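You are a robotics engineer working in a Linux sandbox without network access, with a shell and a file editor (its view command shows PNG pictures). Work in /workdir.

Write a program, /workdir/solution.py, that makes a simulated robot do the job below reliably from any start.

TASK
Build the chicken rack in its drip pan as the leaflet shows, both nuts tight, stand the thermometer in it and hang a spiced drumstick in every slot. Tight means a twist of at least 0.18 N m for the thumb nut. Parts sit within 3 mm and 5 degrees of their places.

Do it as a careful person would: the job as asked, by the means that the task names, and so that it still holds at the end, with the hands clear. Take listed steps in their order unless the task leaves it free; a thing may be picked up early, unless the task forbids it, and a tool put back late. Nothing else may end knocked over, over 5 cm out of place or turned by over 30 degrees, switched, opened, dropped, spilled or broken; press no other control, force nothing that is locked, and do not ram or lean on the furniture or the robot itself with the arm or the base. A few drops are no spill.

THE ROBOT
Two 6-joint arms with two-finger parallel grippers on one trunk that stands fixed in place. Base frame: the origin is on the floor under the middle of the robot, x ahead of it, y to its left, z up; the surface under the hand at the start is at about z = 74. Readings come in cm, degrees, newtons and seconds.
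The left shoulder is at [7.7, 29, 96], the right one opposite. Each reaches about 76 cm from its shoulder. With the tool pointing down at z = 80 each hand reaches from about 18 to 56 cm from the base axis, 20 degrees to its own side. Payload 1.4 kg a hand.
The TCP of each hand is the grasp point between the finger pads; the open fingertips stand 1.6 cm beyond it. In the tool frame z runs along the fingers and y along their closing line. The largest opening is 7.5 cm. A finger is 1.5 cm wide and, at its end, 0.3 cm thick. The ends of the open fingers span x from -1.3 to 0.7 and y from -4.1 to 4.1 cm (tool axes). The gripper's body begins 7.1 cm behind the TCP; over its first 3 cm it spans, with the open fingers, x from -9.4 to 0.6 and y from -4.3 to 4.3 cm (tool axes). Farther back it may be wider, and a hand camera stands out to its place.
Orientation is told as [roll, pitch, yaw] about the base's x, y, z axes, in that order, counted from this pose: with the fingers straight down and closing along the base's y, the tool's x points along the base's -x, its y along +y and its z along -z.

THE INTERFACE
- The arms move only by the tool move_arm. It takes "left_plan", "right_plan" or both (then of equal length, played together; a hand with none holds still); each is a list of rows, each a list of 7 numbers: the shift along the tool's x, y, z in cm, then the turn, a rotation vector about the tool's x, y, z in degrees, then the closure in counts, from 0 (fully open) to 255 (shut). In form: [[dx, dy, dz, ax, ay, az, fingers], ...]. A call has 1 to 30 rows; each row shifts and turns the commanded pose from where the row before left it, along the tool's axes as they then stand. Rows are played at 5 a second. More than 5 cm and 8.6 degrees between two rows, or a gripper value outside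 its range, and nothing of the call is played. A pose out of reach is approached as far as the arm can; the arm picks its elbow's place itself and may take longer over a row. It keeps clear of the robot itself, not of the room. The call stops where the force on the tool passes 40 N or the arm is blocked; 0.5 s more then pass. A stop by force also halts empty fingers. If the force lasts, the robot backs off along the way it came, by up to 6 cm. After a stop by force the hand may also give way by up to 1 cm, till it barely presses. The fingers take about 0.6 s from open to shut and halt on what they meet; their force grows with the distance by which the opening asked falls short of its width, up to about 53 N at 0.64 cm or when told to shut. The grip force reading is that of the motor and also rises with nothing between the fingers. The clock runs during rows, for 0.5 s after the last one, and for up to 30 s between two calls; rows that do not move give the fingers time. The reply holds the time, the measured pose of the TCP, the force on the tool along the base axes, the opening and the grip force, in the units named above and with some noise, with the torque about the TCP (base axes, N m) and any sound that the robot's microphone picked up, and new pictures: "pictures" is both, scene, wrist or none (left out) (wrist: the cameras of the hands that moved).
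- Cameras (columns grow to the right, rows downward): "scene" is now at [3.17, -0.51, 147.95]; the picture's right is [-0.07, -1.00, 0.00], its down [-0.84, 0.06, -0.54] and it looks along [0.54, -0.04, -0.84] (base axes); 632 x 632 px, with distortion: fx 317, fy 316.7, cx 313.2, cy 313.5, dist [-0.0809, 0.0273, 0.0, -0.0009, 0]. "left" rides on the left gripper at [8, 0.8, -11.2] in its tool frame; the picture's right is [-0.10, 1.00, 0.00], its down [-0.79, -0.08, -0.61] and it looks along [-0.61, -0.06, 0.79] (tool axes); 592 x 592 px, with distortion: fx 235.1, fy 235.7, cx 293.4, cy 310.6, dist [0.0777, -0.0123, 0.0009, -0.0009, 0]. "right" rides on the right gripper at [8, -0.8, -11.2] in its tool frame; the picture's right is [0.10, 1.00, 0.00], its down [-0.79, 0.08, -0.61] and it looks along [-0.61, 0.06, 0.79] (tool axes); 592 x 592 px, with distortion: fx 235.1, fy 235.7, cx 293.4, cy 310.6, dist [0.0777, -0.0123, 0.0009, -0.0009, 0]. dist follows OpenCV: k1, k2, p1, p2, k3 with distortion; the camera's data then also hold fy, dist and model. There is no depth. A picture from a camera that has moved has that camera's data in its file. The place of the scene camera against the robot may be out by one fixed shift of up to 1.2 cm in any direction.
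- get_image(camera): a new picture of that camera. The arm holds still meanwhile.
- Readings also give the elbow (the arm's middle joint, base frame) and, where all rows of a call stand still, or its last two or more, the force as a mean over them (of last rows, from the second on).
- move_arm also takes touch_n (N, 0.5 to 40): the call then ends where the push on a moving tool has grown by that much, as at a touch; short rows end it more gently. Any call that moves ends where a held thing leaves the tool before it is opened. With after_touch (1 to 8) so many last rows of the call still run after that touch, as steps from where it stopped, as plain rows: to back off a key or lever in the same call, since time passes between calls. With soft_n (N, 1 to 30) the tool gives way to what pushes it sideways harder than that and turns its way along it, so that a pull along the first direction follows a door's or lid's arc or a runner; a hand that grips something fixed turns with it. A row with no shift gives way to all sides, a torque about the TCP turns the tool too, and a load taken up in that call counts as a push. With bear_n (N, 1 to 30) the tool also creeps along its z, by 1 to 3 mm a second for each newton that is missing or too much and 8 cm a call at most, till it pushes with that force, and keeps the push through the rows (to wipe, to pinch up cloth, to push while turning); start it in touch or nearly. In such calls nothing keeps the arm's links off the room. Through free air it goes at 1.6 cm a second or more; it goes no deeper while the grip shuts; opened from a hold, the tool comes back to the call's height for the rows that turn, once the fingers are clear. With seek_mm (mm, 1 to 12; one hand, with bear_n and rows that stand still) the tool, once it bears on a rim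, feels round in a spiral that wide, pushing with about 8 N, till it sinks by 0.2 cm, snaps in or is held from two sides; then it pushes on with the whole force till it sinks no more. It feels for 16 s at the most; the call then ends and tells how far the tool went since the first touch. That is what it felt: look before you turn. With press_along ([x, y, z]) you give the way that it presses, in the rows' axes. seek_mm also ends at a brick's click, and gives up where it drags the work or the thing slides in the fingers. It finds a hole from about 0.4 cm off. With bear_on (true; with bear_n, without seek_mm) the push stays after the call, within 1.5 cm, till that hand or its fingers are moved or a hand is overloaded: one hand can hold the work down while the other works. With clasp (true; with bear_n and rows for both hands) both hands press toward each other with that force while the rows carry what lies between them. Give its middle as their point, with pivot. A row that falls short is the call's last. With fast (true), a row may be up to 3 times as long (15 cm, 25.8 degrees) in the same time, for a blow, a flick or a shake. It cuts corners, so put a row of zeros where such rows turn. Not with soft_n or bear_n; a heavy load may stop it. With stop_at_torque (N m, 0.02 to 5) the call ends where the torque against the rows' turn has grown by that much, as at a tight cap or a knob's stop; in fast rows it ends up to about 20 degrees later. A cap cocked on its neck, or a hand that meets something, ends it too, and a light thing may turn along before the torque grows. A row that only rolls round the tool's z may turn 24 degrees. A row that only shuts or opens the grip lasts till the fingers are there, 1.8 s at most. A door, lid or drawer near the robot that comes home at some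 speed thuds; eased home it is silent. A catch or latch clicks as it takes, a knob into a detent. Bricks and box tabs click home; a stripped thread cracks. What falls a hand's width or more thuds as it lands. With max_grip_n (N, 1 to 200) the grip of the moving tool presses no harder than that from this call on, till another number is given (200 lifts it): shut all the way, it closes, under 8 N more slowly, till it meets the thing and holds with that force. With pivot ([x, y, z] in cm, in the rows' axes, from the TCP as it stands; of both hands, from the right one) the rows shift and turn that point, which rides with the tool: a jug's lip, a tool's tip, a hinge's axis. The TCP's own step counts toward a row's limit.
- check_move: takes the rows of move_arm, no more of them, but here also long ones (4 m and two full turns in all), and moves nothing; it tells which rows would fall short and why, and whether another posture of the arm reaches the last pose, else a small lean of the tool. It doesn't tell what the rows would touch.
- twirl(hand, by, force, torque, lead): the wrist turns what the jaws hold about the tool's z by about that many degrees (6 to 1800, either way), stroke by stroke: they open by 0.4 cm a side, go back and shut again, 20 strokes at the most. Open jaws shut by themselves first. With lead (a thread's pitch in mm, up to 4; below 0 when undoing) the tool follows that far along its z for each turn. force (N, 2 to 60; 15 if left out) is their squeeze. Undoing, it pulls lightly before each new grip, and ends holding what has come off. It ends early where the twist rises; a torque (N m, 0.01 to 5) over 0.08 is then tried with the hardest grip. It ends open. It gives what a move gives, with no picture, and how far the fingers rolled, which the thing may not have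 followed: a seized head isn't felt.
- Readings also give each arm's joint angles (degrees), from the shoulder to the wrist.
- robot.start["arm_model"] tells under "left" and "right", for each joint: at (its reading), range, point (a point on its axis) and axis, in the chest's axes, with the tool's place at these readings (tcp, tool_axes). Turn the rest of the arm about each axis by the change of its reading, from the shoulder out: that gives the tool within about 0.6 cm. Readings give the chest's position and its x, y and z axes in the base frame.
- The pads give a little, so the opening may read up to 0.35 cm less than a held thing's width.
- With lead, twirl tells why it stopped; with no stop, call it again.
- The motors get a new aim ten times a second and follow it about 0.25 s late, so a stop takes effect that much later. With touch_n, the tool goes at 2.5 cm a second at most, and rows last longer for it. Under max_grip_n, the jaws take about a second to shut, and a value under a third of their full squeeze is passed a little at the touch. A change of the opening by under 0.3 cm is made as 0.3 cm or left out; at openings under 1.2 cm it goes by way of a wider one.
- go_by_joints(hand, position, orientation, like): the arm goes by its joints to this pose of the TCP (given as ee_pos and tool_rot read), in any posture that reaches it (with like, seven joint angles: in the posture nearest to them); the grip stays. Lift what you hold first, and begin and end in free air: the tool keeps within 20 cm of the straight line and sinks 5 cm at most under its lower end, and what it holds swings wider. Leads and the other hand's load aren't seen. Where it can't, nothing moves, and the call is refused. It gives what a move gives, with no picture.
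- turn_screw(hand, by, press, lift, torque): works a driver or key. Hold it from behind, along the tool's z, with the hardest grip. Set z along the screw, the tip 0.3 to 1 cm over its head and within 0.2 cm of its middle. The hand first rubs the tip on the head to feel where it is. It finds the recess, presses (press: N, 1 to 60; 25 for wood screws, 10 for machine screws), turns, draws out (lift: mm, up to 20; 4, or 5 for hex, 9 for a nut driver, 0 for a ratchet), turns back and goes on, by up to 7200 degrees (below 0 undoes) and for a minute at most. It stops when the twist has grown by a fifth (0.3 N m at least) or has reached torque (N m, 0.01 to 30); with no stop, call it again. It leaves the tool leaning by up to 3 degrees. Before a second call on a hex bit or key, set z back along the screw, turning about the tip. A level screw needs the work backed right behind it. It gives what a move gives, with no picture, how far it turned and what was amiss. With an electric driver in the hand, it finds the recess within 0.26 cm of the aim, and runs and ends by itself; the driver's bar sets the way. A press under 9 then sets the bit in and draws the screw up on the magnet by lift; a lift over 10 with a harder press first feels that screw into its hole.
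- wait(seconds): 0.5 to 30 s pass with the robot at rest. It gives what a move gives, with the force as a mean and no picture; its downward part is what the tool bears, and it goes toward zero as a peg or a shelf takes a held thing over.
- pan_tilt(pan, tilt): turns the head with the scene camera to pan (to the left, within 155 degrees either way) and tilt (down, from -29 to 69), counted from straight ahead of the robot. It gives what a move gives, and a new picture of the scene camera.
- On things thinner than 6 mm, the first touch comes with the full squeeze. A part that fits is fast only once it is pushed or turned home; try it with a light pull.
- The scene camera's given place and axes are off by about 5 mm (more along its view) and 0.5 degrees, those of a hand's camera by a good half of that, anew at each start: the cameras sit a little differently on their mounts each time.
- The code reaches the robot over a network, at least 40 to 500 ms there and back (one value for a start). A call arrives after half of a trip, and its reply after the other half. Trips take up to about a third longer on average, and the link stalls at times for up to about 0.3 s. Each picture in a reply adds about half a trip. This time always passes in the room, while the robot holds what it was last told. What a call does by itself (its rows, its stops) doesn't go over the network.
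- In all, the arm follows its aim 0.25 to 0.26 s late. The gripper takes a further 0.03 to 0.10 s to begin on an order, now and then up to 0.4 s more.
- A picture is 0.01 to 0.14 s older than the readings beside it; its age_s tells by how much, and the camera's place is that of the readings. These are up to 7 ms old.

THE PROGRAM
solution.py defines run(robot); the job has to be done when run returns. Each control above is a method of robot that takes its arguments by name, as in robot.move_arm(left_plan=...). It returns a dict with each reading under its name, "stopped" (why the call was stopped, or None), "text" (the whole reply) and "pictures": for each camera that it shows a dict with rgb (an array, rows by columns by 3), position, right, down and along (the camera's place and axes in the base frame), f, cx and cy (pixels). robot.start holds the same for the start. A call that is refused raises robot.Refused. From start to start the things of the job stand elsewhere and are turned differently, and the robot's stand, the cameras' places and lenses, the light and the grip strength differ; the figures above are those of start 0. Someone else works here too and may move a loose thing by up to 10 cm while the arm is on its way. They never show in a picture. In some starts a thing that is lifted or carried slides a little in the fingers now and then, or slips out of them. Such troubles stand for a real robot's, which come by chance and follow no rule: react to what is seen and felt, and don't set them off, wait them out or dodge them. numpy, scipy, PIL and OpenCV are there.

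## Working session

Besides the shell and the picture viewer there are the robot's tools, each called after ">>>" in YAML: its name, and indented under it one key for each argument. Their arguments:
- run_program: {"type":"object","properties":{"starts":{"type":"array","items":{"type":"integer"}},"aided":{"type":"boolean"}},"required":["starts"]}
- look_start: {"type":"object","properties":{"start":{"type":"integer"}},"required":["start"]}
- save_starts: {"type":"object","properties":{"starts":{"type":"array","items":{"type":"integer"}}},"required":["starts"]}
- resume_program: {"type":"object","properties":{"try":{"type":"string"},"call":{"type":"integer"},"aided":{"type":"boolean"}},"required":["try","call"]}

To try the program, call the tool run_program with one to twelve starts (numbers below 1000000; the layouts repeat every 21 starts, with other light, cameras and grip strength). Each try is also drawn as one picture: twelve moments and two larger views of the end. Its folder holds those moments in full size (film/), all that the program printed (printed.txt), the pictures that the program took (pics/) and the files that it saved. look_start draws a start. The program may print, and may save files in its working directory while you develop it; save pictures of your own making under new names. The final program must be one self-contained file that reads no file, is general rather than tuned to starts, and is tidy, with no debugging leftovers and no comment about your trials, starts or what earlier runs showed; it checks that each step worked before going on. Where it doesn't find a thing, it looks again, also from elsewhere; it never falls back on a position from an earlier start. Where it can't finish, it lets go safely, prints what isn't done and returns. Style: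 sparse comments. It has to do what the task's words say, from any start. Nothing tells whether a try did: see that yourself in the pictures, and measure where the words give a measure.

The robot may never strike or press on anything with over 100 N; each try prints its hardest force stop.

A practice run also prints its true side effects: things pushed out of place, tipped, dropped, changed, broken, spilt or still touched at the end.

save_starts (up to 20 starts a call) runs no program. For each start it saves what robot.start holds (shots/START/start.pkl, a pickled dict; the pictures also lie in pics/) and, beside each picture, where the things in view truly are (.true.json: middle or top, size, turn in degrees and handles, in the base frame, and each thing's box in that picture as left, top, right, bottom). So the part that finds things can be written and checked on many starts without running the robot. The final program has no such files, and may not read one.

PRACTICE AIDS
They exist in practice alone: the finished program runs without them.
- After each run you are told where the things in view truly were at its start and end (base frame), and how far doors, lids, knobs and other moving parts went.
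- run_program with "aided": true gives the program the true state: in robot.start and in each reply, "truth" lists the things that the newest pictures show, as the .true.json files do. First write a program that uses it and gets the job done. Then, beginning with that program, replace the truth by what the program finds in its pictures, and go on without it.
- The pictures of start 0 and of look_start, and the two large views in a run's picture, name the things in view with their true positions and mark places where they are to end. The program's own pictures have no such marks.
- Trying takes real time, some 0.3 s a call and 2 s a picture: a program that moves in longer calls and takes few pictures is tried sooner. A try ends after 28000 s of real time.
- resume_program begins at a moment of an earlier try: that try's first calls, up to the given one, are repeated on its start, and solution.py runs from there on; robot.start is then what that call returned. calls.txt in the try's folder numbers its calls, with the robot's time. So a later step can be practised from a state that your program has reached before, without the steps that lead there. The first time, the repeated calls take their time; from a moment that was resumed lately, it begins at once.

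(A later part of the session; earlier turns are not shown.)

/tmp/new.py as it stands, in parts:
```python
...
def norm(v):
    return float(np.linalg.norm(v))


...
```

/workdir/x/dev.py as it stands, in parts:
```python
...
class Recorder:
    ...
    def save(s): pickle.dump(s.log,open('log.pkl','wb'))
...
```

>>> run_program:
  starts: [187,188,189,190,191,192,193,194,195,196,197,198]

```text
start 187: the program ran to its end; ended at 1997 s after 944 calls; force stops 0; side effects: none; picture: runs/049_start187/film.png
truly, at the start (base frame, cm): drip pan middle [38.5, -2.6, 75.0], turned -83.0 degrees; rack upright middle [25.2, -41.5, 82.2], turned -89.0 degrees; rack upright middle [33.6, -45.6, 82.2], turned -88.0 degrees; cross brace middle [41.8, 44.8, 74.6], turned 69.0 degrees; slotted rail middle [41.0, 31.9, 75.0], turned -86.0 degrees; oven thermometer middle [34.6, -35.4, 75.8], turned 77.0 degrees; spiced drumstick middle [24.8, 16.7, 76.5], turned 180.0 degrees; spiced drumstick middle [31.8, 16.6, 76.5], turned 180.0 degrees; spiced drumstick middle [38.8, 16.6, 76.5], turned 180.0 degrees; spiced drumstick middle [45.8, 16.5, 76.5], turned 180.0 degrees; spiced drumstick middle [52.8, 16.5, 76.5], turned 180.0 degrees; spiced drumstick middle [27.0, -22.4, 76.5], turned 1.0 degrees; spiced drumstick middle [34.0, -22.3, 76.5], turned 1.0 degrees; spiced drumstick middle [41.0, -22.2, 76.5], turned 1.0 degrees; spiced drumstick middle [48.0, -22.2, 76.5], turned 1.0 degrees; spiced drumstick middle [55.0, -22.1, 76.5], turned 1.0 degrees
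truly, at the end (base frame, cm): drip pan middle [38.5, -2.6, 75.0], turned -83.0 degrees; rack upright middle [25.3, -4.3, 82.6], turned -83.0 degrees; rack upright middle [51.8, -0.9, 82.6], turned -83.0 degrees; cross brace middle [38.6, -2.7, 76.2], turned 97.0 degrees; slotted rail middle [38.5, -2.6, 90.2], turned -82.0 degrees; oven thermometer middle [38.5, -2.6, 88.3], turned 74.0 degrees; spiced drumstick middle [28.8, -0.4, 85.0], turned -29.0 degrees; spiced drumstick middle [33.5, 0.1, 85.0], turned -30.0 degrees; spiced drumstick middle [42.7, 1.3, 85.0], turned 7.0 degrees; spiced drumstick middle [37.9, 0.8, 85.0], turned 7.0 degrees; spiced drumstick middle [47.1, 2.0, 85.0], turned 19.0 degrees; spiced drumstick middle [38.8, -6.1, 85.0], turned -173.0 degrees; spiced drumstick middle [43.6, -5.5, 85.0], turned 163.0 degrees; spiced drumstick middle [48.0, -4.9, 85.0], turned 151.0 degrees; spiced drumstick middle [29.7, -7.3, 85.0], turned -161.0 degrees; spiced drumstick middle [34.2, -6.7, 85.0], turned -173.0 degrees
Trouble with the thermometer: the thermometer is not where it was.
The rack is built and loaded.

start 188: the program ran to its end; ended at 1871 s after 997 calls; force stops 0; side effects: none; picture: runs/049_start188/film.png
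truly, at the start (base frame, cm): drip pan middle [52.6, -5.0, 75.0], turned -90.0 degrees; rack upright middle [38.6, -38.5, 82.2], turned -90.0 degrees; rack upright middle [47.4, -43.7, 82.2], turned -78.0 degrees; cross brace middle [50.2, 42.5, 74.6], turned 88.0 degrees; slotted rail middle [52.0, 30.6, 75.0], turned 92.0 degrees; oven thermometer middle [53.5, -37.3, 75.8], turned -5.0 degrees; spiced drumstick middle [37.4, 16.4, 76.5], turned 176.0 degrees; spiced drumstick middle [44.4, 16.0, 76.5], turned 176.0 degrees; spiced drumstick middle [51.4, 15.6, 76.5], turned 176.0 degrees; spiced drumstick middle [58.4, 15.1, 76.5], turned 176.0 degrees; spiced drumstick middle [65.4, 14.7, 76.5], turned 176.0 degrees; spiced drumstick middle [35.8, -23.1, 76.5], turned 2.0 degrees; spiced drumstick middle [42.8, -22.9, 76.5], turned 2.0 degrees; spiced drumstick middle [49.8, -22.6, 76.5], turned 2.0 degrees; spiced drumstick middle [56.8, -22.4, 76.5], turned 2.0 degrees; spiced drumstick middle [63.8, -22.1, 76.5], turned 2.0 degrees
truly, at the end (base frame, cm): drip pan middle [44.1, -3.4, 75.0], turned -91.0 degrees; rack upright middle [30.8, -3.3, 82.6], turned -91.0 degrees; rack upright middle [57.5, -3.6, 82.6], turned -91.0 degrees; cross brace middle [44.1, -3.5, 76.2], turned 89.0 degrees; slotted rail middle [44.1, -3.4, 90.2], turned 90.0 degrees; oven thermometer middle [44.1, -3.3, 88.3], turned 113.0 degrees; spiced drumstick middle [53.5, -0.2, 85.0], turned 23.0 degrees; spiced drumstick middle [44.1, -0.1, 85.0], turned 11.0 degrees; spiced drumstick middle [48.8, -0.1, 85.0], turned 23.0 degrees; spiced drumstick middle [39.7, 0.0, 85.0], turned -25.0 degrees; spiced drumstick middle [34.9, 0.1, 85.0], turned 35.0 degrees; spiced drumstick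 middle [53.3, -7.1, 85.0], turned 144.0 degrees; spiced drumstick middle [48.7, -7.0, 85.0], turned 160.0 degrees; spiced drumstick middle [44.0, -6.9, 85.0], turned 167.0 degrees; spiced drumstick middle [39.4, -6.7, 85.0], turned -168.0 degrees; spiced drumstick middle [34.9, -6.8, 85.0], turned 180.0 degrees
The rack is built and loaded.

start 189: the program ran to its end; ended at 2283 s after 1142 calls; force stops 0; side effects: none; picture: runs/049_start189/film.png
truly, at the start (base frame, cm): drip pan middle [49.7, -4.8, 75.0], turned -92.0 degrees; rack upright middle [36.8, -39.0, 82.2], turned -87.0 degrees; rack upright middle [45.5, -37.5, 82.2], turned -61.0 degrees; cross brace middle [44.8, 44.5, 74.6], turned -93.0 degrees; slotted rail middle [59.7, 33.6, 75.0], turned -98.0 degrees; oven thermometer middle [34.4, -49.8, 75.8], turned 75.0 degrees; spiced drumstick middle [36.7, 16.1, 76.5], turned 178.0 degrees; spiced drumstick middle [43.7, 15.8, 76.5], turned 178.0 degrees; spiced drumstick middle [50.7, 15.6, 76.5], turned 178.0 degrees; spiced drumstick middle [57.7, 15.3, 76.5], turned 178.0 degrees; spiced drumstick middle [64.6, 15.0, 76.5], turned 178.0 degrees; spiced drumstick middle [35.9, -22.5, 76.5], turned -2.0 degrees; spiced drumstick middle [42.9, -22.7, 76.5], turned -2.0 degrees; spiced drumstick middle [49.9, -23.0, 76.5], turned -2.0 degrees; spiced drumstick middle [56.8, -23.3, 76.5], turned -2.0 degrees; spiced drumstick middle [63.8, -23.6, 76.5], turned -2.0 degrees
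truly, at the end (base frame, cm): drip pan middle [45.1, -3.6, 75.0], turned -93.0 degrees; rack upright middle [31.7, -3.0, 82.6], turned -93.0 degrees; rack upright middle [58.4, -4.2, 82.6], turned -93.0 degrees; cross brace middle [45.1, -3.6, 76.2], turned -92.0 degrees; slotted rail middle [45.1, -3.6, 90.2], turned -92.0 degrees; oven thermometer middle [45.1, -3.6, 88.3], turned 162.0 degrees; spiced drumstick middle [45.2, -0.2, 85.0], turned 21.0 degrees; spiced drumstick middle [49.9, -0.4, 85.0], turned 21.0 degrees; spiced drumstick middle [54.4, -0.5, 85.0], turned 21.0 degrees; spiced drumstick middle [40.5, -0.1, 85.0], turned 10.0 degrees; spiced drumstick middle [35.9, 0.2, 85.0], turned 10.0 degrees; spiced drumstick middle [44.9, -7.0, 85.0], turned 153.0 degrees; spiced drumstick middle [54.1, -7.5, 85.0], turned 130.0 degrees; spiced drumstick middle [49.5, -7.2, 85.0], turned 154.0 degrees; spiced drumstick middle [40.3, -6.9, 85.0], turned 166.0 degrees; spiced drumstick middle [35.9, -6.7, 85.0], turned 141.0 degrees
Trouble with the far nut: the nut did not go in.
The rack is built and loaded.

start 190: the program ran to its end; ended at 1934 s after 1064 calls; force stops 0; side effects: none; picture: runs/049_start190/film.png
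truly, at the start (base frame, cm): drip pan middle [52.9, -3.8, 75.0], turned -91.0 degrees; rack upright middle [38.3, -43.2, 82.2], turned -84.0 degrees; rack upright middle [44.0, -41.0, 82.2], turned -90.0 degrees; cross brace middle [54.1, 44.0, 74.6], turned -76.0 degrees; slotted rail middle [46.7, 32.2, 75.0], turned -94.0 degrees; oven thermometer middle [51.7, -47.4, 75.8], turned 64.0 degrees; spiced drumstick middle [37.5, 14.5, 76.5], turned -178.0 degrees; spiced drumstick middle [44.5, 14.8, 76.5], turned -178.0 degrees; spiced drumstick middle [51.5, 15.1, 76.5], turned -178.0 degrees; spiced drumstick middle [58.4, 15.4, 76.5], turned -178.0 degrees; spiced drumstick middle [65.4, 15.7, 76.5], turned -178.0 degrees; spiced drumstick middle [36.9, -25.7, 76.5], turned 4.0 degrees; spiced drumstick middle [43.9, -25.2, 76.5], turned 4.0 degrees; spiced drumstick middle [50.8, -24.8, 76.5], turned 4.0 degrees; spiced drumstick middle [57.8, -24.3, 76.5], turned 4.0 degrees; spiced drumstick middle [64.8, -23.8, 76.5], turned 4.0 degrees
truly, at the end (base frame, cm): drip pan middle [45.3, -4.9, 75.0], turned -90.0 degrees; rack upright middle [31.9, -4.9, 82.6], turned -91.0 degrees; rack upright middle [58.7, -5.0, 82.6], turned -91.0 degrees; cross brace middle [45.4, -5.0, 76.2], turned -90.0 degrees; slotted rail middle [45.3, -4.9, 90.2], turned -90.0 degrees; oven thermometer middle [45.4, -4.9, 88.3], turned 117.0 degrees; spiced drumstick middle [54.5, -1.7, 85.0], turned 22.0 degrees; spiced drumstick middle [49.9, -1.6, 85.0], turned 23.0 degrees; spiced drumstick middle [45.3, -1.5, 85.0], turned 23.0 degrees; spiced drumstick middle [40.8, -1.6, 85.0], turned -24.0 degrees; spiced drumstick middle [36.1, -1.6, 85.0], turned 10.0 degrees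; spiced drumstick middle [54.5, -8.4, 85.0], turned 131.0 degrees; spiced drumstick middle [45.3, -8.4, 85.0], turned 156.0 degrees; spiced drumstick middle [50.0, -8.5, 85.0], turned 155.0 degrees; spiced drumstick middle [40.6, -8.3, 85.0], turned -168.0 degrees; spiced drumstick middle [36.2, -8.5, 85.0], turned 144.0 degrees
The rack is built and loaded.

start 191: the program ran to its end; ended at 1803 s after 976 calls; force stops 0; side effects: none; picture: runs/049_start191/film.png
truly, at the start (base frame, cm): drip pan middle [38.6, -5.4, 75.0], turned -92.0 degrees; rack upright middle [27.5, -38.2, 82.2], turned -77.0 degrees; rack upright middle [36.4, -46.1, 82.2], turned -78.0 degrees; cross brace middle [34.5, 45.5, 74.6], turned 106.0 degrees; slotted rail middle [39.2, 32.8, 75.0], turned -89.0 degrees; oven thermometer middle [44.4, -35.5, 75.8], turned 157.0 degrees; spiced drumstick middle [24.1, 17.1, 76.5], turned 178.0 degrees; spiced drumstick middle [31.1, 16.9, 76.5], turned 178.0 degrees; spiced drumstick middle [38.1, 16.7, 76.5], turned 178.0 degrees; spiced drumstick middle [45.1, 16.5, 76.5], turned 178.0 degrees; spiced drumstick middle [52.1, 16.2, 76.5], turned 178.0 degrees; spiced drumstick middle [26.5, -22.7, 76.5], turned 0.0 degrees; spiced drumstick middle [33.5, -22.7, 76.5], turned 0.0 degrees; spiced drumstick middle [40.5, -22.7, 76.5], turned 0.0 degrees; spiced drumstick middle [47.5, -22.7, 76.5], turned 0.0 degrees; spiced drumstick middle [54.5, -22.7, 76.5], turned 0.0 degrees
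truly, at the end (base frame, cm): drip pan middle [38.5, -5.5, 75.0], turned -92.0 degrees; rack upright middle [25.2, -5.1, 82.6], turned -92.0 degrees; rack upright middle [51.9, -5.9, 82.6], turned -92.0 degrees; cross brace middle [38.6, -5.5, 76.2], turned 88.0 degrees; slotted rail middle [38.5, -5.5, 90.2], turned -91.0 degrees; oven thermometer middle [38.5, -5.5, 88.3], turned 171.0 degrees; spiced drumstick middle [29.3, -1.8, 85.0], turned -14.0 degrees; spiced drumstick middle [33.9, -2.1, 85.0], turned -27.0 degrees; spiced drumstick middle [38.6, -2.1, 85.0], turned -2.0 degrees; spiced drumstick middle [43.1, -2.3, 85.0], turned 14.0 degrees; spiced drumstick middle [47.7, -2.4, 85.0], turned 22.0 degrees; spiced drumstick middle [38.5, -8.9, 85.0], turned 178.0 degrees; spiced drumstick middle [42.9, -8.9, 85.0], turned 178.0 degrees; spiced drumstick middle [47.6, -9.1, 85.0], turned 155.0 degrees; spiced drumstick middle [29.1, -8.6, 85.0], turned -158.0 degrees; spiced drumstick middle [33.6, -8.8, 85.0], turned -170.0 degrees
The rack is built and loaded.

start 192: the program ran to its end; ended at 1942 s after 1014 calls; force stops 0; side effects: none; picture: runs/049_start192/film.png
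truly, at the start (base frame, cm): drip pan middle [44.9, -10.4, 75.0], turned 87.0 degrees; rack upright middle [33.7, -47.5, 82.2], turned -79.0 degrees; rack upright middle [40.3, -46.7, 82.2], turned -92.0 degrees; cross brace middle [49.4, 39.4, 74.6], turned -87.0 degrees; slotted rail middle [43.9, 29.3, 75.0], turned -93.0 degrees; oven thermometer middle [27.2, -47.7, 75.8], turned 6.0 degrees; spiced drumstick middle [32.9, 14.6, 76.5], turned 176.0 degrees; spiced drumstick middle [39.9, 14.1, 76.5], turned 176.0 degrees; spiced drumstick middle [46.9, 13.7, 76.5], turned 176.0 degrees; spiced drumstick middle [53.9, 13.2, 76.5], turned 176.0 degrees; spiced drumstick middle [60.9, 12.8, 76.5], turned 176.0 degrees; spiced drumstick middle [31.8, -28.9, 76.5], turned -5.0 degrees; spiced drumstick middle [38.7, -29.5, 76.5], turned -5.0 degrees; spiced drumstick middle [45.7, -30.2, 76.5], turned -5.0 degrees; spiced drumstick middle [52.7, -30.8, 76.5], turned -5.0 degrees; spiced drumstick middle [59.6, -31.4, 76.5], turned -5.0 degrees
truly, at the end (base frame, cm): drip pan middle [44.8, -10.4, 75.0], turned 87.0 degrees; rack upright middle [58.1, -11.2, 82.6], turned -93.0 degrees; rack upright middle [31.5, -9.7, 82.6], turned -93.0 degrees; cross brace middle [44.8, -10.4, 76.2], turned -93.0 degrees; slotted rail middle [44.8, -10.4, 90.2], turned -93.0 degrees; oven thermometer middle [44.9, -10.4, 88.3], turned 135.0 degrees; spiced drumstick middle [40.4, -6.9, 85.0], turned -16.0 degrees; spiced drumstick middle [54.4, -7.5, 85.0], turned 20.0 degrees; spiced drumstick middle [45.1, -7.0, 85.0], turned 9.0 degrees; spiced drumstick middle [49.7, -7.3, 85.0], turned 19.0 degrees; spiced drumstick middle [35.9, -6.7, 85.0], turned -3.0 degrees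; spiced drumstick middle [49.4, -14.1, 85.0], turned 141.0 degrees; spiced drumstick middle [53.9, -14.4, 85.0], turned 141.0 degrees; spiced drumstick middle [44.5, -13.9, 85.0], turned 177.0 degrees; spiced drumstick middle [39.9, -13.6, 85.0], turned 177.0 degrees; spiced drumstick middle [35.4, -13.3, 85.0], turned 177.0 degrees
Trouble with the thermometer: the thermometer is not where it was.
The rack is built and loaded.

start 193: the program ran to its end; ended at 2252 s after 1075 calls; force stops 0; side effects: none; picture: runs/049_start193/film.png
truly, at the start (base frame, cm): drip pan middle [36.1, -5.2, 75.0], turned -80.0 degrees; rack upright middle [22.7, -44.5, 82.2], turned -84.0 degrees; rack upright middle [30.7, -46.0, 82.2], turned -102.0 degrees; cross brace middle [34.9, 41.1, 74.6], turned -91.0 degrees; slotted rail middle [37.6, 29.2, 75.0], turned -87.0 degrees; oven thermometer middle [55.2, -49.7, 75.8], turned -49.0 degrees; spiced drumstick middle [20.0, 14.9, 76.5], turned 179.0 degrees; spiced drumstick middle [27.0, 14.8, 76.5], turned 179.0 degrees; spiced drumstick middle [34.0, 14.6, 76.5], turned 179.0 degrees; spiced drumstick middle [41.0, 14.5, 76.5], turned 179.0 degrees; spiced drumstick middle [48.0, 14.4, 76.5], turned 179.0 degrees; spiced drumstick middle [22.4, -25.7, 76.5], turned -2.0 degrees; spiced drumstick middle [29.4, -25.9, 76.5], turned -2.0 degrees; spiced drumstick middle [36.4, -26.2, 76.5], turned -2.0 degrees; spiced drumstick middle [43.4, -26.5, 76.5], turned -2.0 degrees; spiced drumstick middle [50.4, -26.7, 76.5], turned -2.0 degrees
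truly, at the end (base frame, cm): drip pan middle [36.2, -5.2, 75.0], turned -80.0 degrees; rack upright middle [23.0, -7.5, 82.6], turned -80.0 degrees; rack upright middle [49.3, -2.9, 82.6], turned -80.0 degrees; cross brace middle [36.2, -5.2, 76.2], turned -80.0 degrees; slotted rail middle [36.1, -5.1, 90.2], turned -80.0 degrees; oven thermometer middle [36.1, -5.1, 88.3], turned 65.0 degrees; spiced drumstick middle [26.6, -3.3, 85.0], turned -75.0 degrees; spiced drumstick middle [31.2, -2.7, 85.0], turned -15.0 degrees; spiced drumstick middle [35.5, -2.0, 85.0], turned -14.0 degrees; spiced drumstick middle [44.5, -0.3, 85.0], turned 82.0 degrees; spiced drumstick middle [40.1, -1.0, 85.0], turned 82.0 degrees; spiced drumstick middle [27.7, -10.1, 85.0], turned -170.0 degrees; spiced drumstick middle [41.3, -7.8, 85.0], turned -170.0 degrees; spiced drumstick middle [45.9, -7.0, 85.0], turned 153.0 degrees; spiced drumstick middle [36.6, -8.6, 85.0], turned 178.0 degrees; spiced drumstick middle [32.2, -9.3, 85.0], turned -171.0 degrees
Trouble with the far nut: the right arm fell short.
Trouble with drumstick 5: the drumstick is not where it was.
The rack is built and loaded.

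start 194: the program ran to its end; ended at 2121 s after 1004 calls; force stops 0; side effects: none; picture: runs/049_start194/film.png
truly, at the start (base frame, cm): drip pan middle [52.7, -2.4, 75.0], turned -90.0 degrees; rack upright middle [36.1, -40.2, 82.2], turned -79.0 degrees; rack upright middle [51.5, -38.9, 82.2], turned -113.0 degrees; cross brace middle [52.6, 44.3, 74.6], turned -104.0 degrees; slotted rail middle [49.0, 32.7, 75.0], turned -89.0 degrees; oven thermometer middle [69.1, -44.7, 75.8], turned 134.0 degrees; spiced drumstick middle [36.9, 16.6, 76.5], turned -177.0 degrees; spiced drumstick middle [43.8, 16.9, 76.5], turned -177.0 degrees; spiced drumstick middle [50.8, 17.2, 76.5], turned -177.0 degrees; spiced drumstick middle [57.8, 17.5, 76.5], turned -177.0 degrees; spiced drumstick middle [64.8, 17.8, 76.5], turned -177.0 degrees; spiced drumstick middle [35.5, -24.9, 76.5], turned 3.0 degrees; spiced drumstick middle [42.4, -24.6, 76.5], turned 3.0 degrees; spiced drumstick middle [49.4, -24.2, 76.5], turned 3.0 degrees; spiced drumstick middle [56.4, -23.9, 76.5], turned 3.0 degrees; spiced drumstick middle [63.4, -23.5, 76.5], turned 3.0 degrees
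truly, at the end (base frame, cm): drip pan middle [44.8, -3.7, 75.0], turned -90.0 degrees; rack upright middle [31.4, -3.8, 82.6], turned -90.0 degrees; rack upright middle [58.1, -3.5, 82.6], turned -90.0 degrees; cross brace middle [44.8, -3.7, 76.2], turned -89.0 degrees; slotted rail middle [44.7, -3.6, 90.2], turned -89.0 degrees; oven thermometer middle [44.7, -3.7, 88.3], turned -171.0 degrees; spiced drumstick middle [49.3, -0.2, 85.0], turned 24.0 degrees; spiced drumstick middle [44.7, -0.3, 85.0], turned 13.0 degrees; spiced drumstick middle [53.8, -0.1, 85.0], turned 73.0 degrees; spiced drumstick middle [40.1, -0.4, 85.0], turned 12.0 degrees; spiced drumstick middle [35.5, -0.4, 85.0], turned 1.0 degrees; spiced drumstick middle [49.4, -7.1, 85.0], turned 156.0 degrees; spiced drumstick middle [54.0, -7.0, 85.0], turned 145.0 degrees; spiced drumstick middle [44.8, -7.1, 85.0], turned 156.0 degrees; spiced drumstick middle [40.2, -7.2, 85.0], turned 169.0 degrees; spiced drumstick middle [35.4, -7.2, 85.0], turned -167.0 degrees
The rack is built and loaded.

start 195: the program ran to its end; ended at 2045 s after 1050 calls; force stops 0; side effects: none; picture: runs/049_start195/film.png
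truly, at the start (base frame, cm): drip pan middle [43.4, -1.7, 75.0], turned -82.0 degrees; rack upright middle [33.7, -42.7, 82.2], turned -86.0 degrees; rack upright middle [41.5, -38.2, 82.2], turned -68.0 degrees; cross brace middle [50.2, 43.3, 74.6], turned 97.0 degrees; slotted rail middle [44.9, 33.7, 75.0], turned -86.0 degrees; oven thermometer middle [57.1, -52.3, 75.8], turned -41.0 degrees; spiced drumstick middle [31.2, 17.5, 76.5], turned -179.0 degrees; spiced drumstick middle [38.2, 17.6, 76.5], turned -179.0 degrees; spiced drumstick middle [45.2, 17.7, 76.5], turned -179.0 degrees; spiced drumstick middle [52.2, 17.8, 76.5], turned -179.0 degrees; spiced drumstick middle [59.2, 17.9, 76.5], turned -179.0 degrees; spiced drumstick middle [31.8, -22.0, 76.5], turned 1.0 degrees; spiced drumstick middle [38.8, -21.9, 76.5], turned 1.0 degrees; spiced drumstick middle [45.8, -21.7, 76.5], turned 1.0 degrees; spiced drumstick middle [52.8, -21.6, 76.5], turned 1.0 degrees; spiced drumstick middle [59.8, -21.4, 76.5], turned 1.0 degrees
truly, at the end (base frame, cm): drip pan middle [43.5, -1.7, 75.0], turned -82.0 degrees; rack upright middle [30.2, -3.5, 82.6], turned -82.0 degrees; rack upright middle [56.7, 0.2, 82.6], turned -83.0 degrees; cross brace middle [43.5, -1.7, 76.2], turned 98.0 degrees; slotted rail middle [43.4, -1.6, 90.2], turned -82.0 degrees; oven thermometer middle [43.4, -1.6, 88.3], turned 123.0 degrees; spiced drumstick middle [38.5, 1.1, 85.0], turned 80.0 degrees; spiced drumstick middle [47.6, 2.3, 85.0], turned 19.0 degrees; spiced drumstick middle [52.2, 2.9, 85.0], turned 31.0 degrees; spiced drumstick middle [42.8, 1.7, 85.0], turned 35.0 degrees; spiced drumstick middle [33.7, 0.4, 85.0], turned -29.0 degrees; spiced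 drumstick middle [44.1, -5.0, 85.0], turned 159.0 degrees; spiced drumstick middle [53.1, -3.8, 85.0], turned 129.0 degrees; spiced drumstick middle [48.6, -4.4, 85.0], turned 152.0 degrees; spiced drumstick middle [39.5, -5.6, 85.0], turned 163.0 degrees; spiced drumstick middle [34.8, -6.3, 85.0], turned -172.0 degrees
The rack is built and loaded.

start 196: the program ran to its end; ended at 1867 s after 975 calls; force stops 0; side effects: none; picture: runs/049_start196/film.png
truly, at the start (base frame, cm): drip pan middle [41.0, -2.2, 75.0], turned 98.0 degrees; rack upright middle [25.9, -44.6, 82.2], turned -115.0 degrees; rack upright middle [38.8, -41.1, 82.2], turned -103.0 degrees; cross brace middle [50.2, 44.7, 74.6], turned -77.0 degrees; slotted rail middle [48.3, 33.0, 75.0], turned -93.0 degrees; oven thermometer middle [61.8, -41.9, 75.8], turned 28.0 degrees; spiced drumstick middle [25.9, 17.3, 76.5], turned -178.0 degrees; spiced drumstick middle [32.9, 17.6, 76.5], turned -178.0 degrees; spiced drumstick middle [39.9, 17.8, 76.5], turned -178.0 degrees; spiced drumstick middle [46.9, 18.0, 76.5], turned -178.0 degrees; spiced drumstick middle [53.9, 18.2, 76.5], turned -178.0 degrees; spiced drumstick middle [24.7, -25.1, 76.5], turned 1.0 degrees; spiced drumstick middle [31.7, -24.9, 76.5], turned 1.0 degrees; spiced drumstick middle [38.7, -24.7, 76.5], turned 1.0 degrees; spiced drumstick middle [45.7, -24.6, 76.5], turned 1.0 degrees; spiced drumstick middle [52.7, -24.4, 76.5], turned 1.0 degrees
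truly, at the end (base frame, cm): drip pan middle [41.0, -2.2, 75.0], turned 98.0 degrees; rack upright middle [27.8, -4.1, 82.6], turned -82.0 degrees; rack upright middle [54.2, -0.4, 82.6], turned -82.0 degrees; cross brace middle [41.0, -2.2, 76.2], turned -82.0 degrees; slotted rail middle [40.9, -2.2, 90.2], turned -82.0 degrees; oven thermometer middle [40.9, -2.2, 88.3], turned 128.0 degrees; spiced drumstick middle [31.3, -0.1, 85.0], turned -30.0 degrees; spiced drumstick middle [35.8, 0.4, 85.0], turned -30.0 degrees; spiced drumstick middle [40.5, 1.2, 85.0], turned 8.0 degrees; spiced drumstick middle [45.0, 1.7, 85.0], turned 20.0 degrees; spiced drumstick middle [49.6, 2.4, 85.0], turned 20.0 degrees; spiced drumstick middle [41.3, -5.6, 85.0], turned -172.0 degrees; spiced drumstick middle [46.0, -5.1, 85.0], turned 153.0 degrees; spiced drumstick middle [50.6, -4.4, 85.0], turned 152.0 degrees; spiced drumstick middle [36.8, -6.3, 85.0], turned -172.0 degrees; spiced drumstick middle [32.2, -7.0, 85.0], turned -172.0 degrees
The rack is built and loaded.

start 197: the program ran to its end; ended at 2017 s after 943 calls; force stops 0; side effects: none; picture: runs/049_start197/film.png
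truly, at the start (base frame, cm): drip pan middle [42.4, -2.9, 75.0], turned -89.0 degrees; rack upright middle [26.4, -38.2, 82.2], turned -60.0 degrees; rack upright middle [35.8, -42.4, 82.2], turned -91.0 degrees; cross brace middle [36.3, 43.1, 74.6], turned -86.0 degrees; slotted rail middle [49.3, 32.5, 75.0], turned -93.0 degrees; oven thermometer middle [50.7, -49.3, 75.8], turned 116.0 degrees; spiced drumstick middle [27.9, 14.7, 76.5], turned -179.0 degrees; spiced drumstick middle [34.9, 14.8, 76.5], turned -179.0 degrees; spiced drumstick middle [41.9, 14.9, 76.5], turned -179.0 degrees; spiced drumstick middle [48.9, 15.1, 76.5], turned -179.0 degrees; spiced drumstick middle [55.9, 15.2, 76.5], turned -179.0 degrees; spiced drumstick middle [24.0, -22.3, 76.5], turned 1.0 degrees; spiced drumstick middle [31.0, -22.1, 76.5], turned 1.0 degrees; spiced drumstick middle [38.0, -21.9, 76.5], turned 1.0 degrees; spiced drumstick middle [45.0, -21.7, 76.5], turned 1.0 degrees; spiced drumstick middle [52.0, -21.6, 76.5], turned 1.0 degrees
truly, at the end (base frame, cm): drip pan middle [42.4, -3.0, 75.0], turned -89.0 degrees; rack upright middle [29.0, -3.3, 82.6], turned -89.0 degrees; rack upright middle [55.7, -2.8, 82.6], turned -89.0 degrees; cross brace middle [42.4, -3.1, 76.2], turned -89.0 degrees; slotted rail middle [42.3, -3.0, 90.2], turned -89.0 degrees; oven thermometer middle [42.3, -2.9, 88.3], turned 129.0 degrees; spiced drumstick middle [33.0, 0.2, 85.0], turned -24.0 degrees; spiced drumstick middle [37.6, 0.3, 85.0], turned -24.0 degrees; spiced drumstick middle [46.9, 0.5, 85.0], turned 13.0 degrees; spiced drumstick middle [51.5, 0.6, 85.0], turned 24.0 degrees; spiced drumstick middle [42.3, 0.5, 85.0], turned -11.0 degrees;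 spiced drumstick middle [42.4, -6.4, 85.0], turned -179.0 degrees; spiced drumstick middle [46.9, -6.3, 85.0], turned -180.0 degrees; spiced drumstick middle [51.6, -6.2, 85.0], turned 146.0 degrees; spiced drumstick middle [33.2, -6.5, 85.0], turned -179.0 degrees; spiced drumstick middle [37.7, -6.5, 85.0], turned -179.0 degrees
Trouble with drumstick 8: the drumstick did not go into its slot.
The rack is built and loaded.

start 198: the program ran to its end; ended at 2622 s after 1245 calls; force stops 0; side effects: none; picture: runs/049_start198/film.png
truly, at the start (base frame, cm): drip pan middle [54.0, -5.2, 75.0], turned -91.0 degrees; rack upright middle [43.6, -42.5, 82.2], turned -102.0 degrees; rack upright middle [51.6, -43.8, 82.2], turned -66.0 degrees; cross brace middle [55.3, 40.6, 74.6], turned 83.0 degrees; slotted rail middle [56.1, 29.7, 75.0], turned -85.0 degrees; oven thermometer middle [76.5, -47.3, 75.8], turned 105.0 degrees; spiced drumstick middle [41.5, 14.6, 76.5], turned 180.0 degrees; spiced drumstick middle [48.5, 14.6, 76.5], turned 180.0 degrees; spiced drumstick middle [55.5, 14.6, 76.5], turned 180.0 degrees; spiced drumstick middle [62.5, 14.5, 76.5], turned 180.0 degrees; spiced drumstick middle [69.5, 14.5, 76.5], turned 180.0 degrees; spiced drumstick middle [40.3, -25.1, 76.5], turned -1.0 degrees; spiced drumstick middle [47.3, -25.3, 76.5], turned -1.0 degrees; spiced drumstick middle [54.3, -25.4, 76.5], turned -1.0 degrees; spiced drumstick middle [61.3, -25.6, 76.5], turned -1.0 degrees; spiced drumstick middle [68.3, -25.7, 76.5], turned -1.0 degrees
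truly, at the end (base frame, cm): drip pan middle [45.9, -5.2, 75.0], turned -91.0 degrees; rack upright middle [59.2, -5.3, 82.6], turned -91.0 degrees; rack upright middle [32.5, -5.1, 82.6], turned -91.0 degrees; cross brace middle [45.9, -5.2, 76.2], turned 90.0 degrees; slotted rail middle [45.8, -5.2, 90.2], turned -90.0 degrees; oven thermometer middle [45.8, -5.1, 88.3], turned -161.0 degrees; spiced drumstick middle [45.8, -1.9, 85.0], turned 12.0 degrees; spiced drumstick middle [50.5, -1.9, 85.0], turned 23.0 degrees; spiced drumstick middle [55.1, -1.8, 85.0], turned 23.0 degrees; spiced drumstick middle [41.2, -2.0, 85.0], turned -25.0 degrees; spiced drumstick middle [36.5, -1.8, 85.0], turned -19.0 degrees; spiced drumstick middle [50.4, -8.8, 85.0], turned 144.0 degrees; spiced drumstick middle [46.0, -8.7, 85.0], turned 156.0 degrees; spiced drumstick middle [55.1, -8.7, 85.0], turned 120.0 degrees; spiced drumstick middle [41.1, -8.7, 85.0], turned -180.0 degrees; spiced drumstick middle [36.5, -8.8, 85.0], turned 156.0 degrees
Trouble with putting back the block: stopped in row 12 (right hand): the held thing left the tool; the commanded pose is now the measured one.
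The rack is built and loaded.
```

```bash
cd /workdir; cmp solution.py old/final49.py && echo same; cat v/end38.py; ls runs/049_start198 runs/049_start198/film; cat runs/049_start198/printed.txt | head
```

```text
same
import numpy as np
# start: pan, upright a, upright b, brace, rail, thermometer, drumsticks
D={133:"41 -2.3 54.2 -.5 27.8 -4.1 41 -2.3 41 -2.2 41.1 -2.2 31.5 -.2 35.9 .5 40.5 1.2 45.1 1.5 49.8 2.2 41.4 -5.3 46.1 -4.8 50.6 -4.2 36.8 -6.2 32.2 -6.7",
134:"42.4 -2.9 29 -3.2 55.7 -2.7 42.4 -3 42.4 -2.9 42.5 -2.9 33.2 .1 37.8 .1 51.4 .6 42.3 .3 46.8 .5 42.5 -6.1 47.1 -6 51.8 -6 33.2 -6.3 37.7 -6.3",
138:"38.7 -1.8 25.3 -1.5 52.1 -2.2 38.7 -1.9 38.6 -1.8 38.7 -1.8 29.5 1.6 38.9 1.5 43.5 1.3 47.9 1.3 34.3 1.4 43.3 -5 47.8 -5.4 38.4 -5.2 29.5 -4.9 33.9 -4.9",
139:"44.2 -3.8 30.8 -3.9 57.5 -3.8 44.2 -3.9 44.2 -3.8 44.2 -3.8 48.7 -.6 53.3 -.4 39.6 -.5 44.2 -.6 35 -.5 48.7 -7 53.5 -7 44.2 -7 39.4 -7.1 35 -7.3",
141:"45.2 -3.2 31.8 -3.2 58.5 -3.3 45.2 -3.3 45.1 -3.2 45.1 -3.1 40.4 .3 45.1 .1 54.4 .1 49.9 -.1 35.9 0 45.1 -6.7 49.6 -6.5 54.4 -6.5 40.4 -6.5 35.9 -6.5",
142:"41 -3.5 27.7 -4.6 54.3 -2.3 41 -3.5 41 -3.4 41 -3.5 31.4 -.8 36 -.4 40.6 -.1 49.7 .7 45.2 .3 41.3 -6.7 45.7 -6.5 50.3 -5.9 36.5 -7.1 32 -7.6",
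143:"44.1 -4.7 30.8 -4.5 57.4 -4.9 44.1 -4.7 44.1 -4.7 44.1 -4.6 53.3 -1.5 48.6 -1.4 44 -1.5 39.4 -1.5 34.8 -1.3 48.5 -8 53.2 -8.1 43.9 -8 39.3 -8.1 34.8 -7.9",
144:"37.3 -1.6 24 -1.8 50.7 -1.3 37.3 -1.6 37.3 -1.5 37.4 -1.5 27.9 1.7 32.6 1.8 46.3 2 41.8 1.9 37.1 1.8 37.5 -4.6 42 -4.6 46.6 -4.6 32.7 -4.8 28.1 -5.1",
145:"38.6 -2.6 25.3 -4.3 51.8 -.9 38.6 -2.7 38.5 -2.6 38.6 -2.5 29 -.4 33.5 -.1 47.3 1.8 38.1 .7 42.7 1.1 39 -5.9 43.6 -5.2 48.2 -4.7 29.8 -7.2 34.5 -6.5",
135:"46.2 -5.3 59.5 -5.4 32.8 -5.1 46.2 -5.3 46.1 -5.2 46.2 -5.2 46.3 -2 50.6 -1.7 55.4 -2 41.4 -1.8 36.8 -1.9 50.8 -8.5 46.2 -8.4 55.5 -8.5 41.5 -8.4 36.8 -8.3",
130:"36 -5.2 22.9 -7.5 49.2 -2.8 36.1 -5.2 36 -5.1 36 -5 26.2 -3.6 30.8 -2.7 35.3 -1.9 44.4 -.3 39.9 -1.2 27.6 -10.2 41 -7.5 45.6 -6.7 36.4 -8.3 32 -9.1",
127:"44.4 -4.2 31 -4.2 57.7 -4.3 44.4 -4.3 44.3 -4.2 44.4 -4.2 49 -1 53.7 -1 44.3 -.8 39.7 -.8 35 -1.1 53.4 -7.7 49.1 -7.6 44.3 -7.6 39.7 -7.4 35 -7.6"}
np.set_printoptions(precision=2,suppress=True,linewidth=200)
A=[]
for s,t in D.items():
    P=np.array(t.split(),float).reshape(-1,2); u=P[2]-P[1]; u*=np.sign(u[0])/np.linalg.norm(u); R=np.c_[u,[-u[1],u[0]]]
    L=(P-P[0])@R; d=(P[6:]-P[4])@R; dx=d[:,0]-4.6*np.round(d[:,0]/4.6); A+=list(abs(d[:,1]))
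    print(s,'frame off max %.2f'%max(abs(abs(L[1:3,0])-13.4).max(),abs(L[1:3,1]).max(),abs(L[3:6]).max()),'slots',len({(round(a/4.6),b>0) for a,b in d}),'dx max %.2f'%abs(dx).max(),'|y|',np.sort(abs(d[:,1])))
print(np.mean(A),np.std(A),np.percentile(A,[0,5,50,95,100]))
for nom in (3.15,3.3,3.4):
    r=[]
    for s,t in D.items():
        P=np.array(t.split(),float).reshape(-1,2); u=P[2]-P[1]; u*=np.sign(u[0])/np.linalg.norm(u); R=np.c_[u,[-u[1],u[0]]]
        d=(P[6:]-P[4])@R; dx=d[:,0]-4.6*np.round(d[:,0]/4.6); r.append(np.hypot(dx,abs(d[:,1])-nom))
    r=np.array(r); print(nom,'over .3:',(r>.3).sum(),'of',r.size,'starts',(r>.3).any(1).sum(),'worst',r.max(1))
runs/049_start198:
calls.txt
film
film.png
pics
printed.txt
solution.py

runs/049_start198/film:
00_0s.png
01_84s.png
02_147s.png
03_298s.png
04_581s.png
05_787s.png
06_935s.png
07_1222s.png
08_1675s.png
09_2160s.png
10_2395s.png
11_2622s.png
Trouble with putting back the block: stopped in row 12 (right hand): the held thing left the tool; the commanded pose is now the measured one.
The rack is built and loaded.
```

```bash
cd /workdir && cat > v/end49.py <<'E'
import numpy as np
D={187:"38.5 -2.6 25.3 -4.3 51.8 -.9 38.6 -2.7 38.5 -2.6 38.5 -2.6 28.8 -.4 33.5 .1 42.7 1.3 37.9 .8 47.1 2 38.8 -6.1 43.6 -5.5 48 -4.9 29.7 -7.3 34.2 -6.7",
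188:"44.1 -3.4 30.8 -3.3 57.5 -3.6 44.1 -3.5 44.1 -3.4 44.1 -3.3 53.5 -.2 44.1 -.1 48.8 -.1 39.7 0 34.9 .1 53.3 -7.1 48.7 -7 44 -6.9 39.4 -6.7 34.9 -6.8",
189:"45.1 -3.6 31.7 -3 58.4 -4.2 45.1 -3.6 45.1 -3.6 45.1 -3.6 45.2 -.2 49.9 -.4 54.4 -.5 40.5 -.1 35.9 .2 44.9 -7 54.1 -7.5 49.5 -7.2 40.3 -6.9 35.9 -6.7",
190:"45.3 -4.9 31.9 -4.9 58.7 -5 45.4 -5 45.3 -4.9 45.4 -4.9 54.5 -1.7 49.9 -1.6 45.3 -1.5 40.8 -1.6 36.1 -1.6 54.5 -8.4 45.3 -8.4 50 -8.5 40.6 -8.3 36.2 -8.5",
191:"38.5 -5.5 25.2 -5.1 51.9 -5.9 38.6 -5.5 38.5 -5.5 38.5 -5.5 29.3 -1.8 33.9 -2.1 38.6 -2.1 43.1 -2.3 47.7 -2.4 38.5 -8.9 42.9 -8.9 47.6 -9.1 29.1 -8.6 33.6 -8.8",
192:"44.8 -10.4 58.1 -11.2 31.5 -9.7 44.8 -10.4 44.8 -10.4 44.9 -10.4 40.4 -6.9 54.4 -7.5 45.1 -7 49.7 -7.3 35.9 -6.7 49.4 -14.1 53.9 -14.4 44.5 -13.9 39.9 -13.6 35.4 -13.3",
193:"36.2 -5.2 23 -7.5 49.3 -2.9 36.2 -5.2 36.1 -5.1 36.1 -5.1 26.6 -3.3 31.2 -2.7 35.5 -2 44.5 -.3 40.1 -1 27.7 -10.1 41.3 -7.8 45.9 -7 36.6 -8.6 32.2 -9.3",
194:"44.8 -3.7 31.4 -3.8 58.1 -3.5 44.8 -3.7 44.7 -3.6 44.7 -3.7 49.3 -.2 44.7 -.3 53.8 -.1 40.1 -.4 35.5 -.4 49.4 -7.1 54 -7 44.8 -7.1 40.2 -7.2 35.4 -7.2",
195:"43.5 -1.7 30.2 -3.5 56.7 .2 43.5 -1.7 43.4 -1.6 43.4 -1.6 38.5 1.1 47.6 2.3 52.2 2.9 42.8 1.7 33.7 .4 44.1 -5 53.1 -3.8 48.6 -4.4 39.5 -5.6 34.8 -6.3",
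196:"41 -2.2 27.8 -4.1 54.2 -.4 41 -2.2 40.9 -2.2 40.9 -2.2 31.3 -.1 35.8 .4 40.5 1.2 45 1.7 49.6 2.4 41.3 -5.6 46 -5.1 50.6 -4.4 36.8 -6.3 32.2 -7",
197:"42.4 -3 29 -3.3 55.7 -2.8 42.4 -3.1 42.3 -3 42.3 -2.9 33 .2 37.6 .3 46.9 .5 51.5 .6 42.3 .5 42.4 -6.4 46.9 -6.3 51.6 -6.2 33.2 -6.5 37.7 -6.5",
198:"45.9 -5.2 59.2 -5.3 32.5 -5.1 45.9 -5.2 45.8 -5.2 45.8 -5.1 45.8 -1.9 50.5 -1.9 55.1 -1.8 41.2 -2 36.5 -1.8 50.4 -8.8 46 -8.7 55.1 -8.7 41.1 -8.7 36.5 -8.8"}
np.set_printoptions(precision=2,suppress=True,linewidth=200)
A=[]
for s,t in D.items():
    P=np.array(t.split(),float).reshape(-1,2); u=P[2]-P[1]; u*=np.sign(u[0])/np.linalg.norm(u); R=np.c_[u,[-u[1],u[0]]]
    L=(P-P[0])@R; out=[]
    for o in (4,0):
        d=(P[6:]-P[o])@R; dx=d[:,0]-4.6*np.round(d[:,0]/4.6); out.append(np.hypot(dx,abs(d[:,1])-3.4).max())
    A+=list(abs(d[:,1]))
    print(s,'frame off max %.2f'%max(np.hypot(abs(L[1:3,0])-13.4,L[1:3,1]).max(),np.hypot(*L[3:6].T).max()),'slots',len({(round(a/4.6),b>0) for a,b in d}),'worst drumstick vs rail %.2f vs pan %.2f'%tuple(out))
print(np.mean(A),np.std(A),np.percentile(A,[0,5,50,95,100]))
E
v/py v/end49.py
```

```text
187 frame off max 0.14 slots 10 worst drumstick vs rail 0.22 vs pan 0.22
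188 frame off max 0.11 slots 10 worst drumstick vs rail 0.20 vs pan 0.20
189 frame off max 0.09 slots 10 worst drumstick vs rail 0.19 vs pan 0.19
190 frame off max 0.14 slots 10 worst drumstick vs rail 0.26 vs pan 0.26
191 frame off max 0.10 slots 10 worst drumstick vs rail 0.20 vs pan 0.20
192 frame off max 0.10 slots 10 worst drumstick vs rail 0.23 vs pan 0.23
193 frame off max 0.14 slots 10 worst drumstick vs rail 0.27 vs pan 0.19
194 frame off max 0.14 slots 10 worst drumstick vs rail 0.17 vs pan 0.24
195 frame off max 0.14 slots 10 worst drumstick vs rail 0.23 vs pan 0.23
196 frame off max 0.10 slots 10 worst drumstick vs rail 0.19 vs pan 0.22
197 frame off max 0.14 slots 10 worst drumstick vs rail 0.12 vs pan 0.17
198 frame off max 0.14 slots 10 worst drumstick vs rail 0.28 vs pan 0.32
3.4126978962684573 0.08935353667789075 [3.16 3.27 3.41 3.55 3.67]
```

View /workdir/runs/049_start198/film.png

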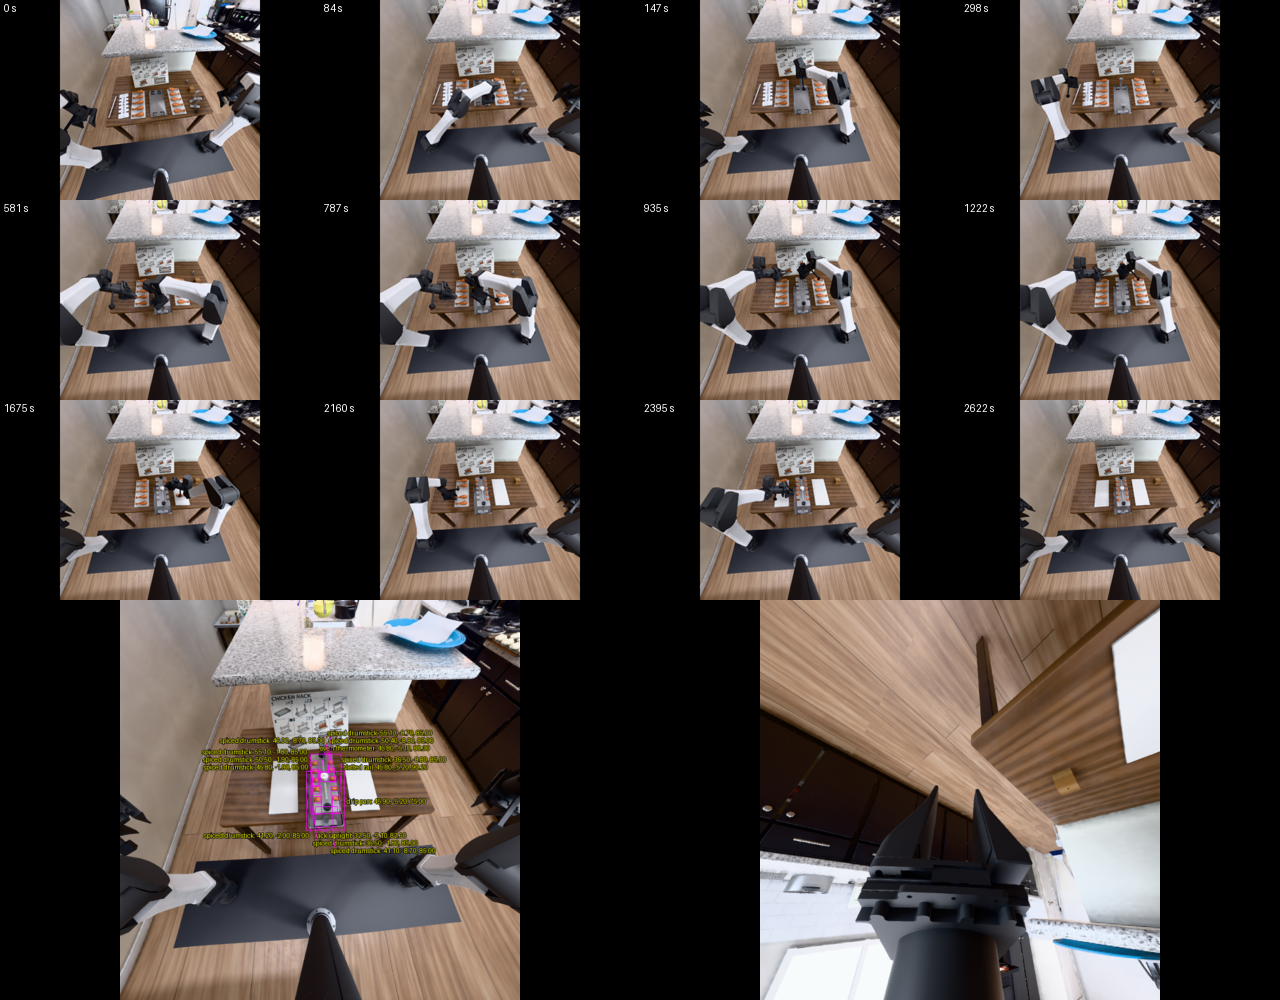

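```bash
cd /workdir && v/py - <<'E'
from PIL import Image
import glob,os
im=Image.open('runs/049_start198/film.png');print(im.size)
a=im.crop((250,720,410,860)).resize((960,840),Image.LANCZOS);a.save('v/b.png')
S=Image.new('RGB',(4*450,3*450))
for k,s in enumerate(range(187,199)):
    P=sorted(glob.glob(f'runs/049_start{s}/pics/*_right.png')+glob.glob(f'runs/049_start{s}/pics/*_left.png'),key=lambda p:int(os.path.basename(p).split('_')[0]))
    print(s,len(P),P[-2:])
    S.paste(Image.open(P[-1]).resize((450,450),Image.LANCZOS),(450*(k%4),450*(k//4)))
S.save('v/a.png')
E
```

```text
(1280, 1000)
187 255 ['runs/049_start187/pics/1001_left.png', 'runs/049_start187/pics/1005_right.png']
188 272 ['runs/049_start188/pics/1053_left.png', 'runs/049_start188/pics/1057_right.png']
189 301 ['runs/049_start189/pics/1199_left.png', 'runs/049_start189/pics/1203_right.png']
190 288 ['runs/049_start190/pics/1122_left.png', 'runs/049_start190/pics/1126_right.png']
191 257 ['runs/049_start191/pics/1033_left.png', 'runs/049_start191/pics/1037_right.png']
192 276 ['runs/049_start192/pics/1073_left.png', 'runs/049_start192/pics/1077_right.png']
193 290 ['runs/049_start193/pics/1132_left.png', 'runs/049_start193/pics/1137_right.png']
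194 262 ['runs/049_start194/pics/1062_left.png', 'runs/049_start194/pics/1067_right.png']
195 276 ['runs/049_start195/pics/1102_left.png', 'runs/049_start195/pics/1107_right.png']
196 252 ['runs/049_start196/pics/1033_left.png', 'runs/049_start196/pics/1037_right.png']
197 245 ['runs/049_start197/pics/998_left.png', 'runs/049_start197/pics/1003_right.png']
198 329 ['runs/049_start198/pics/1299_left.png', 'runs/049_start198/pics/1305_right.png']
```

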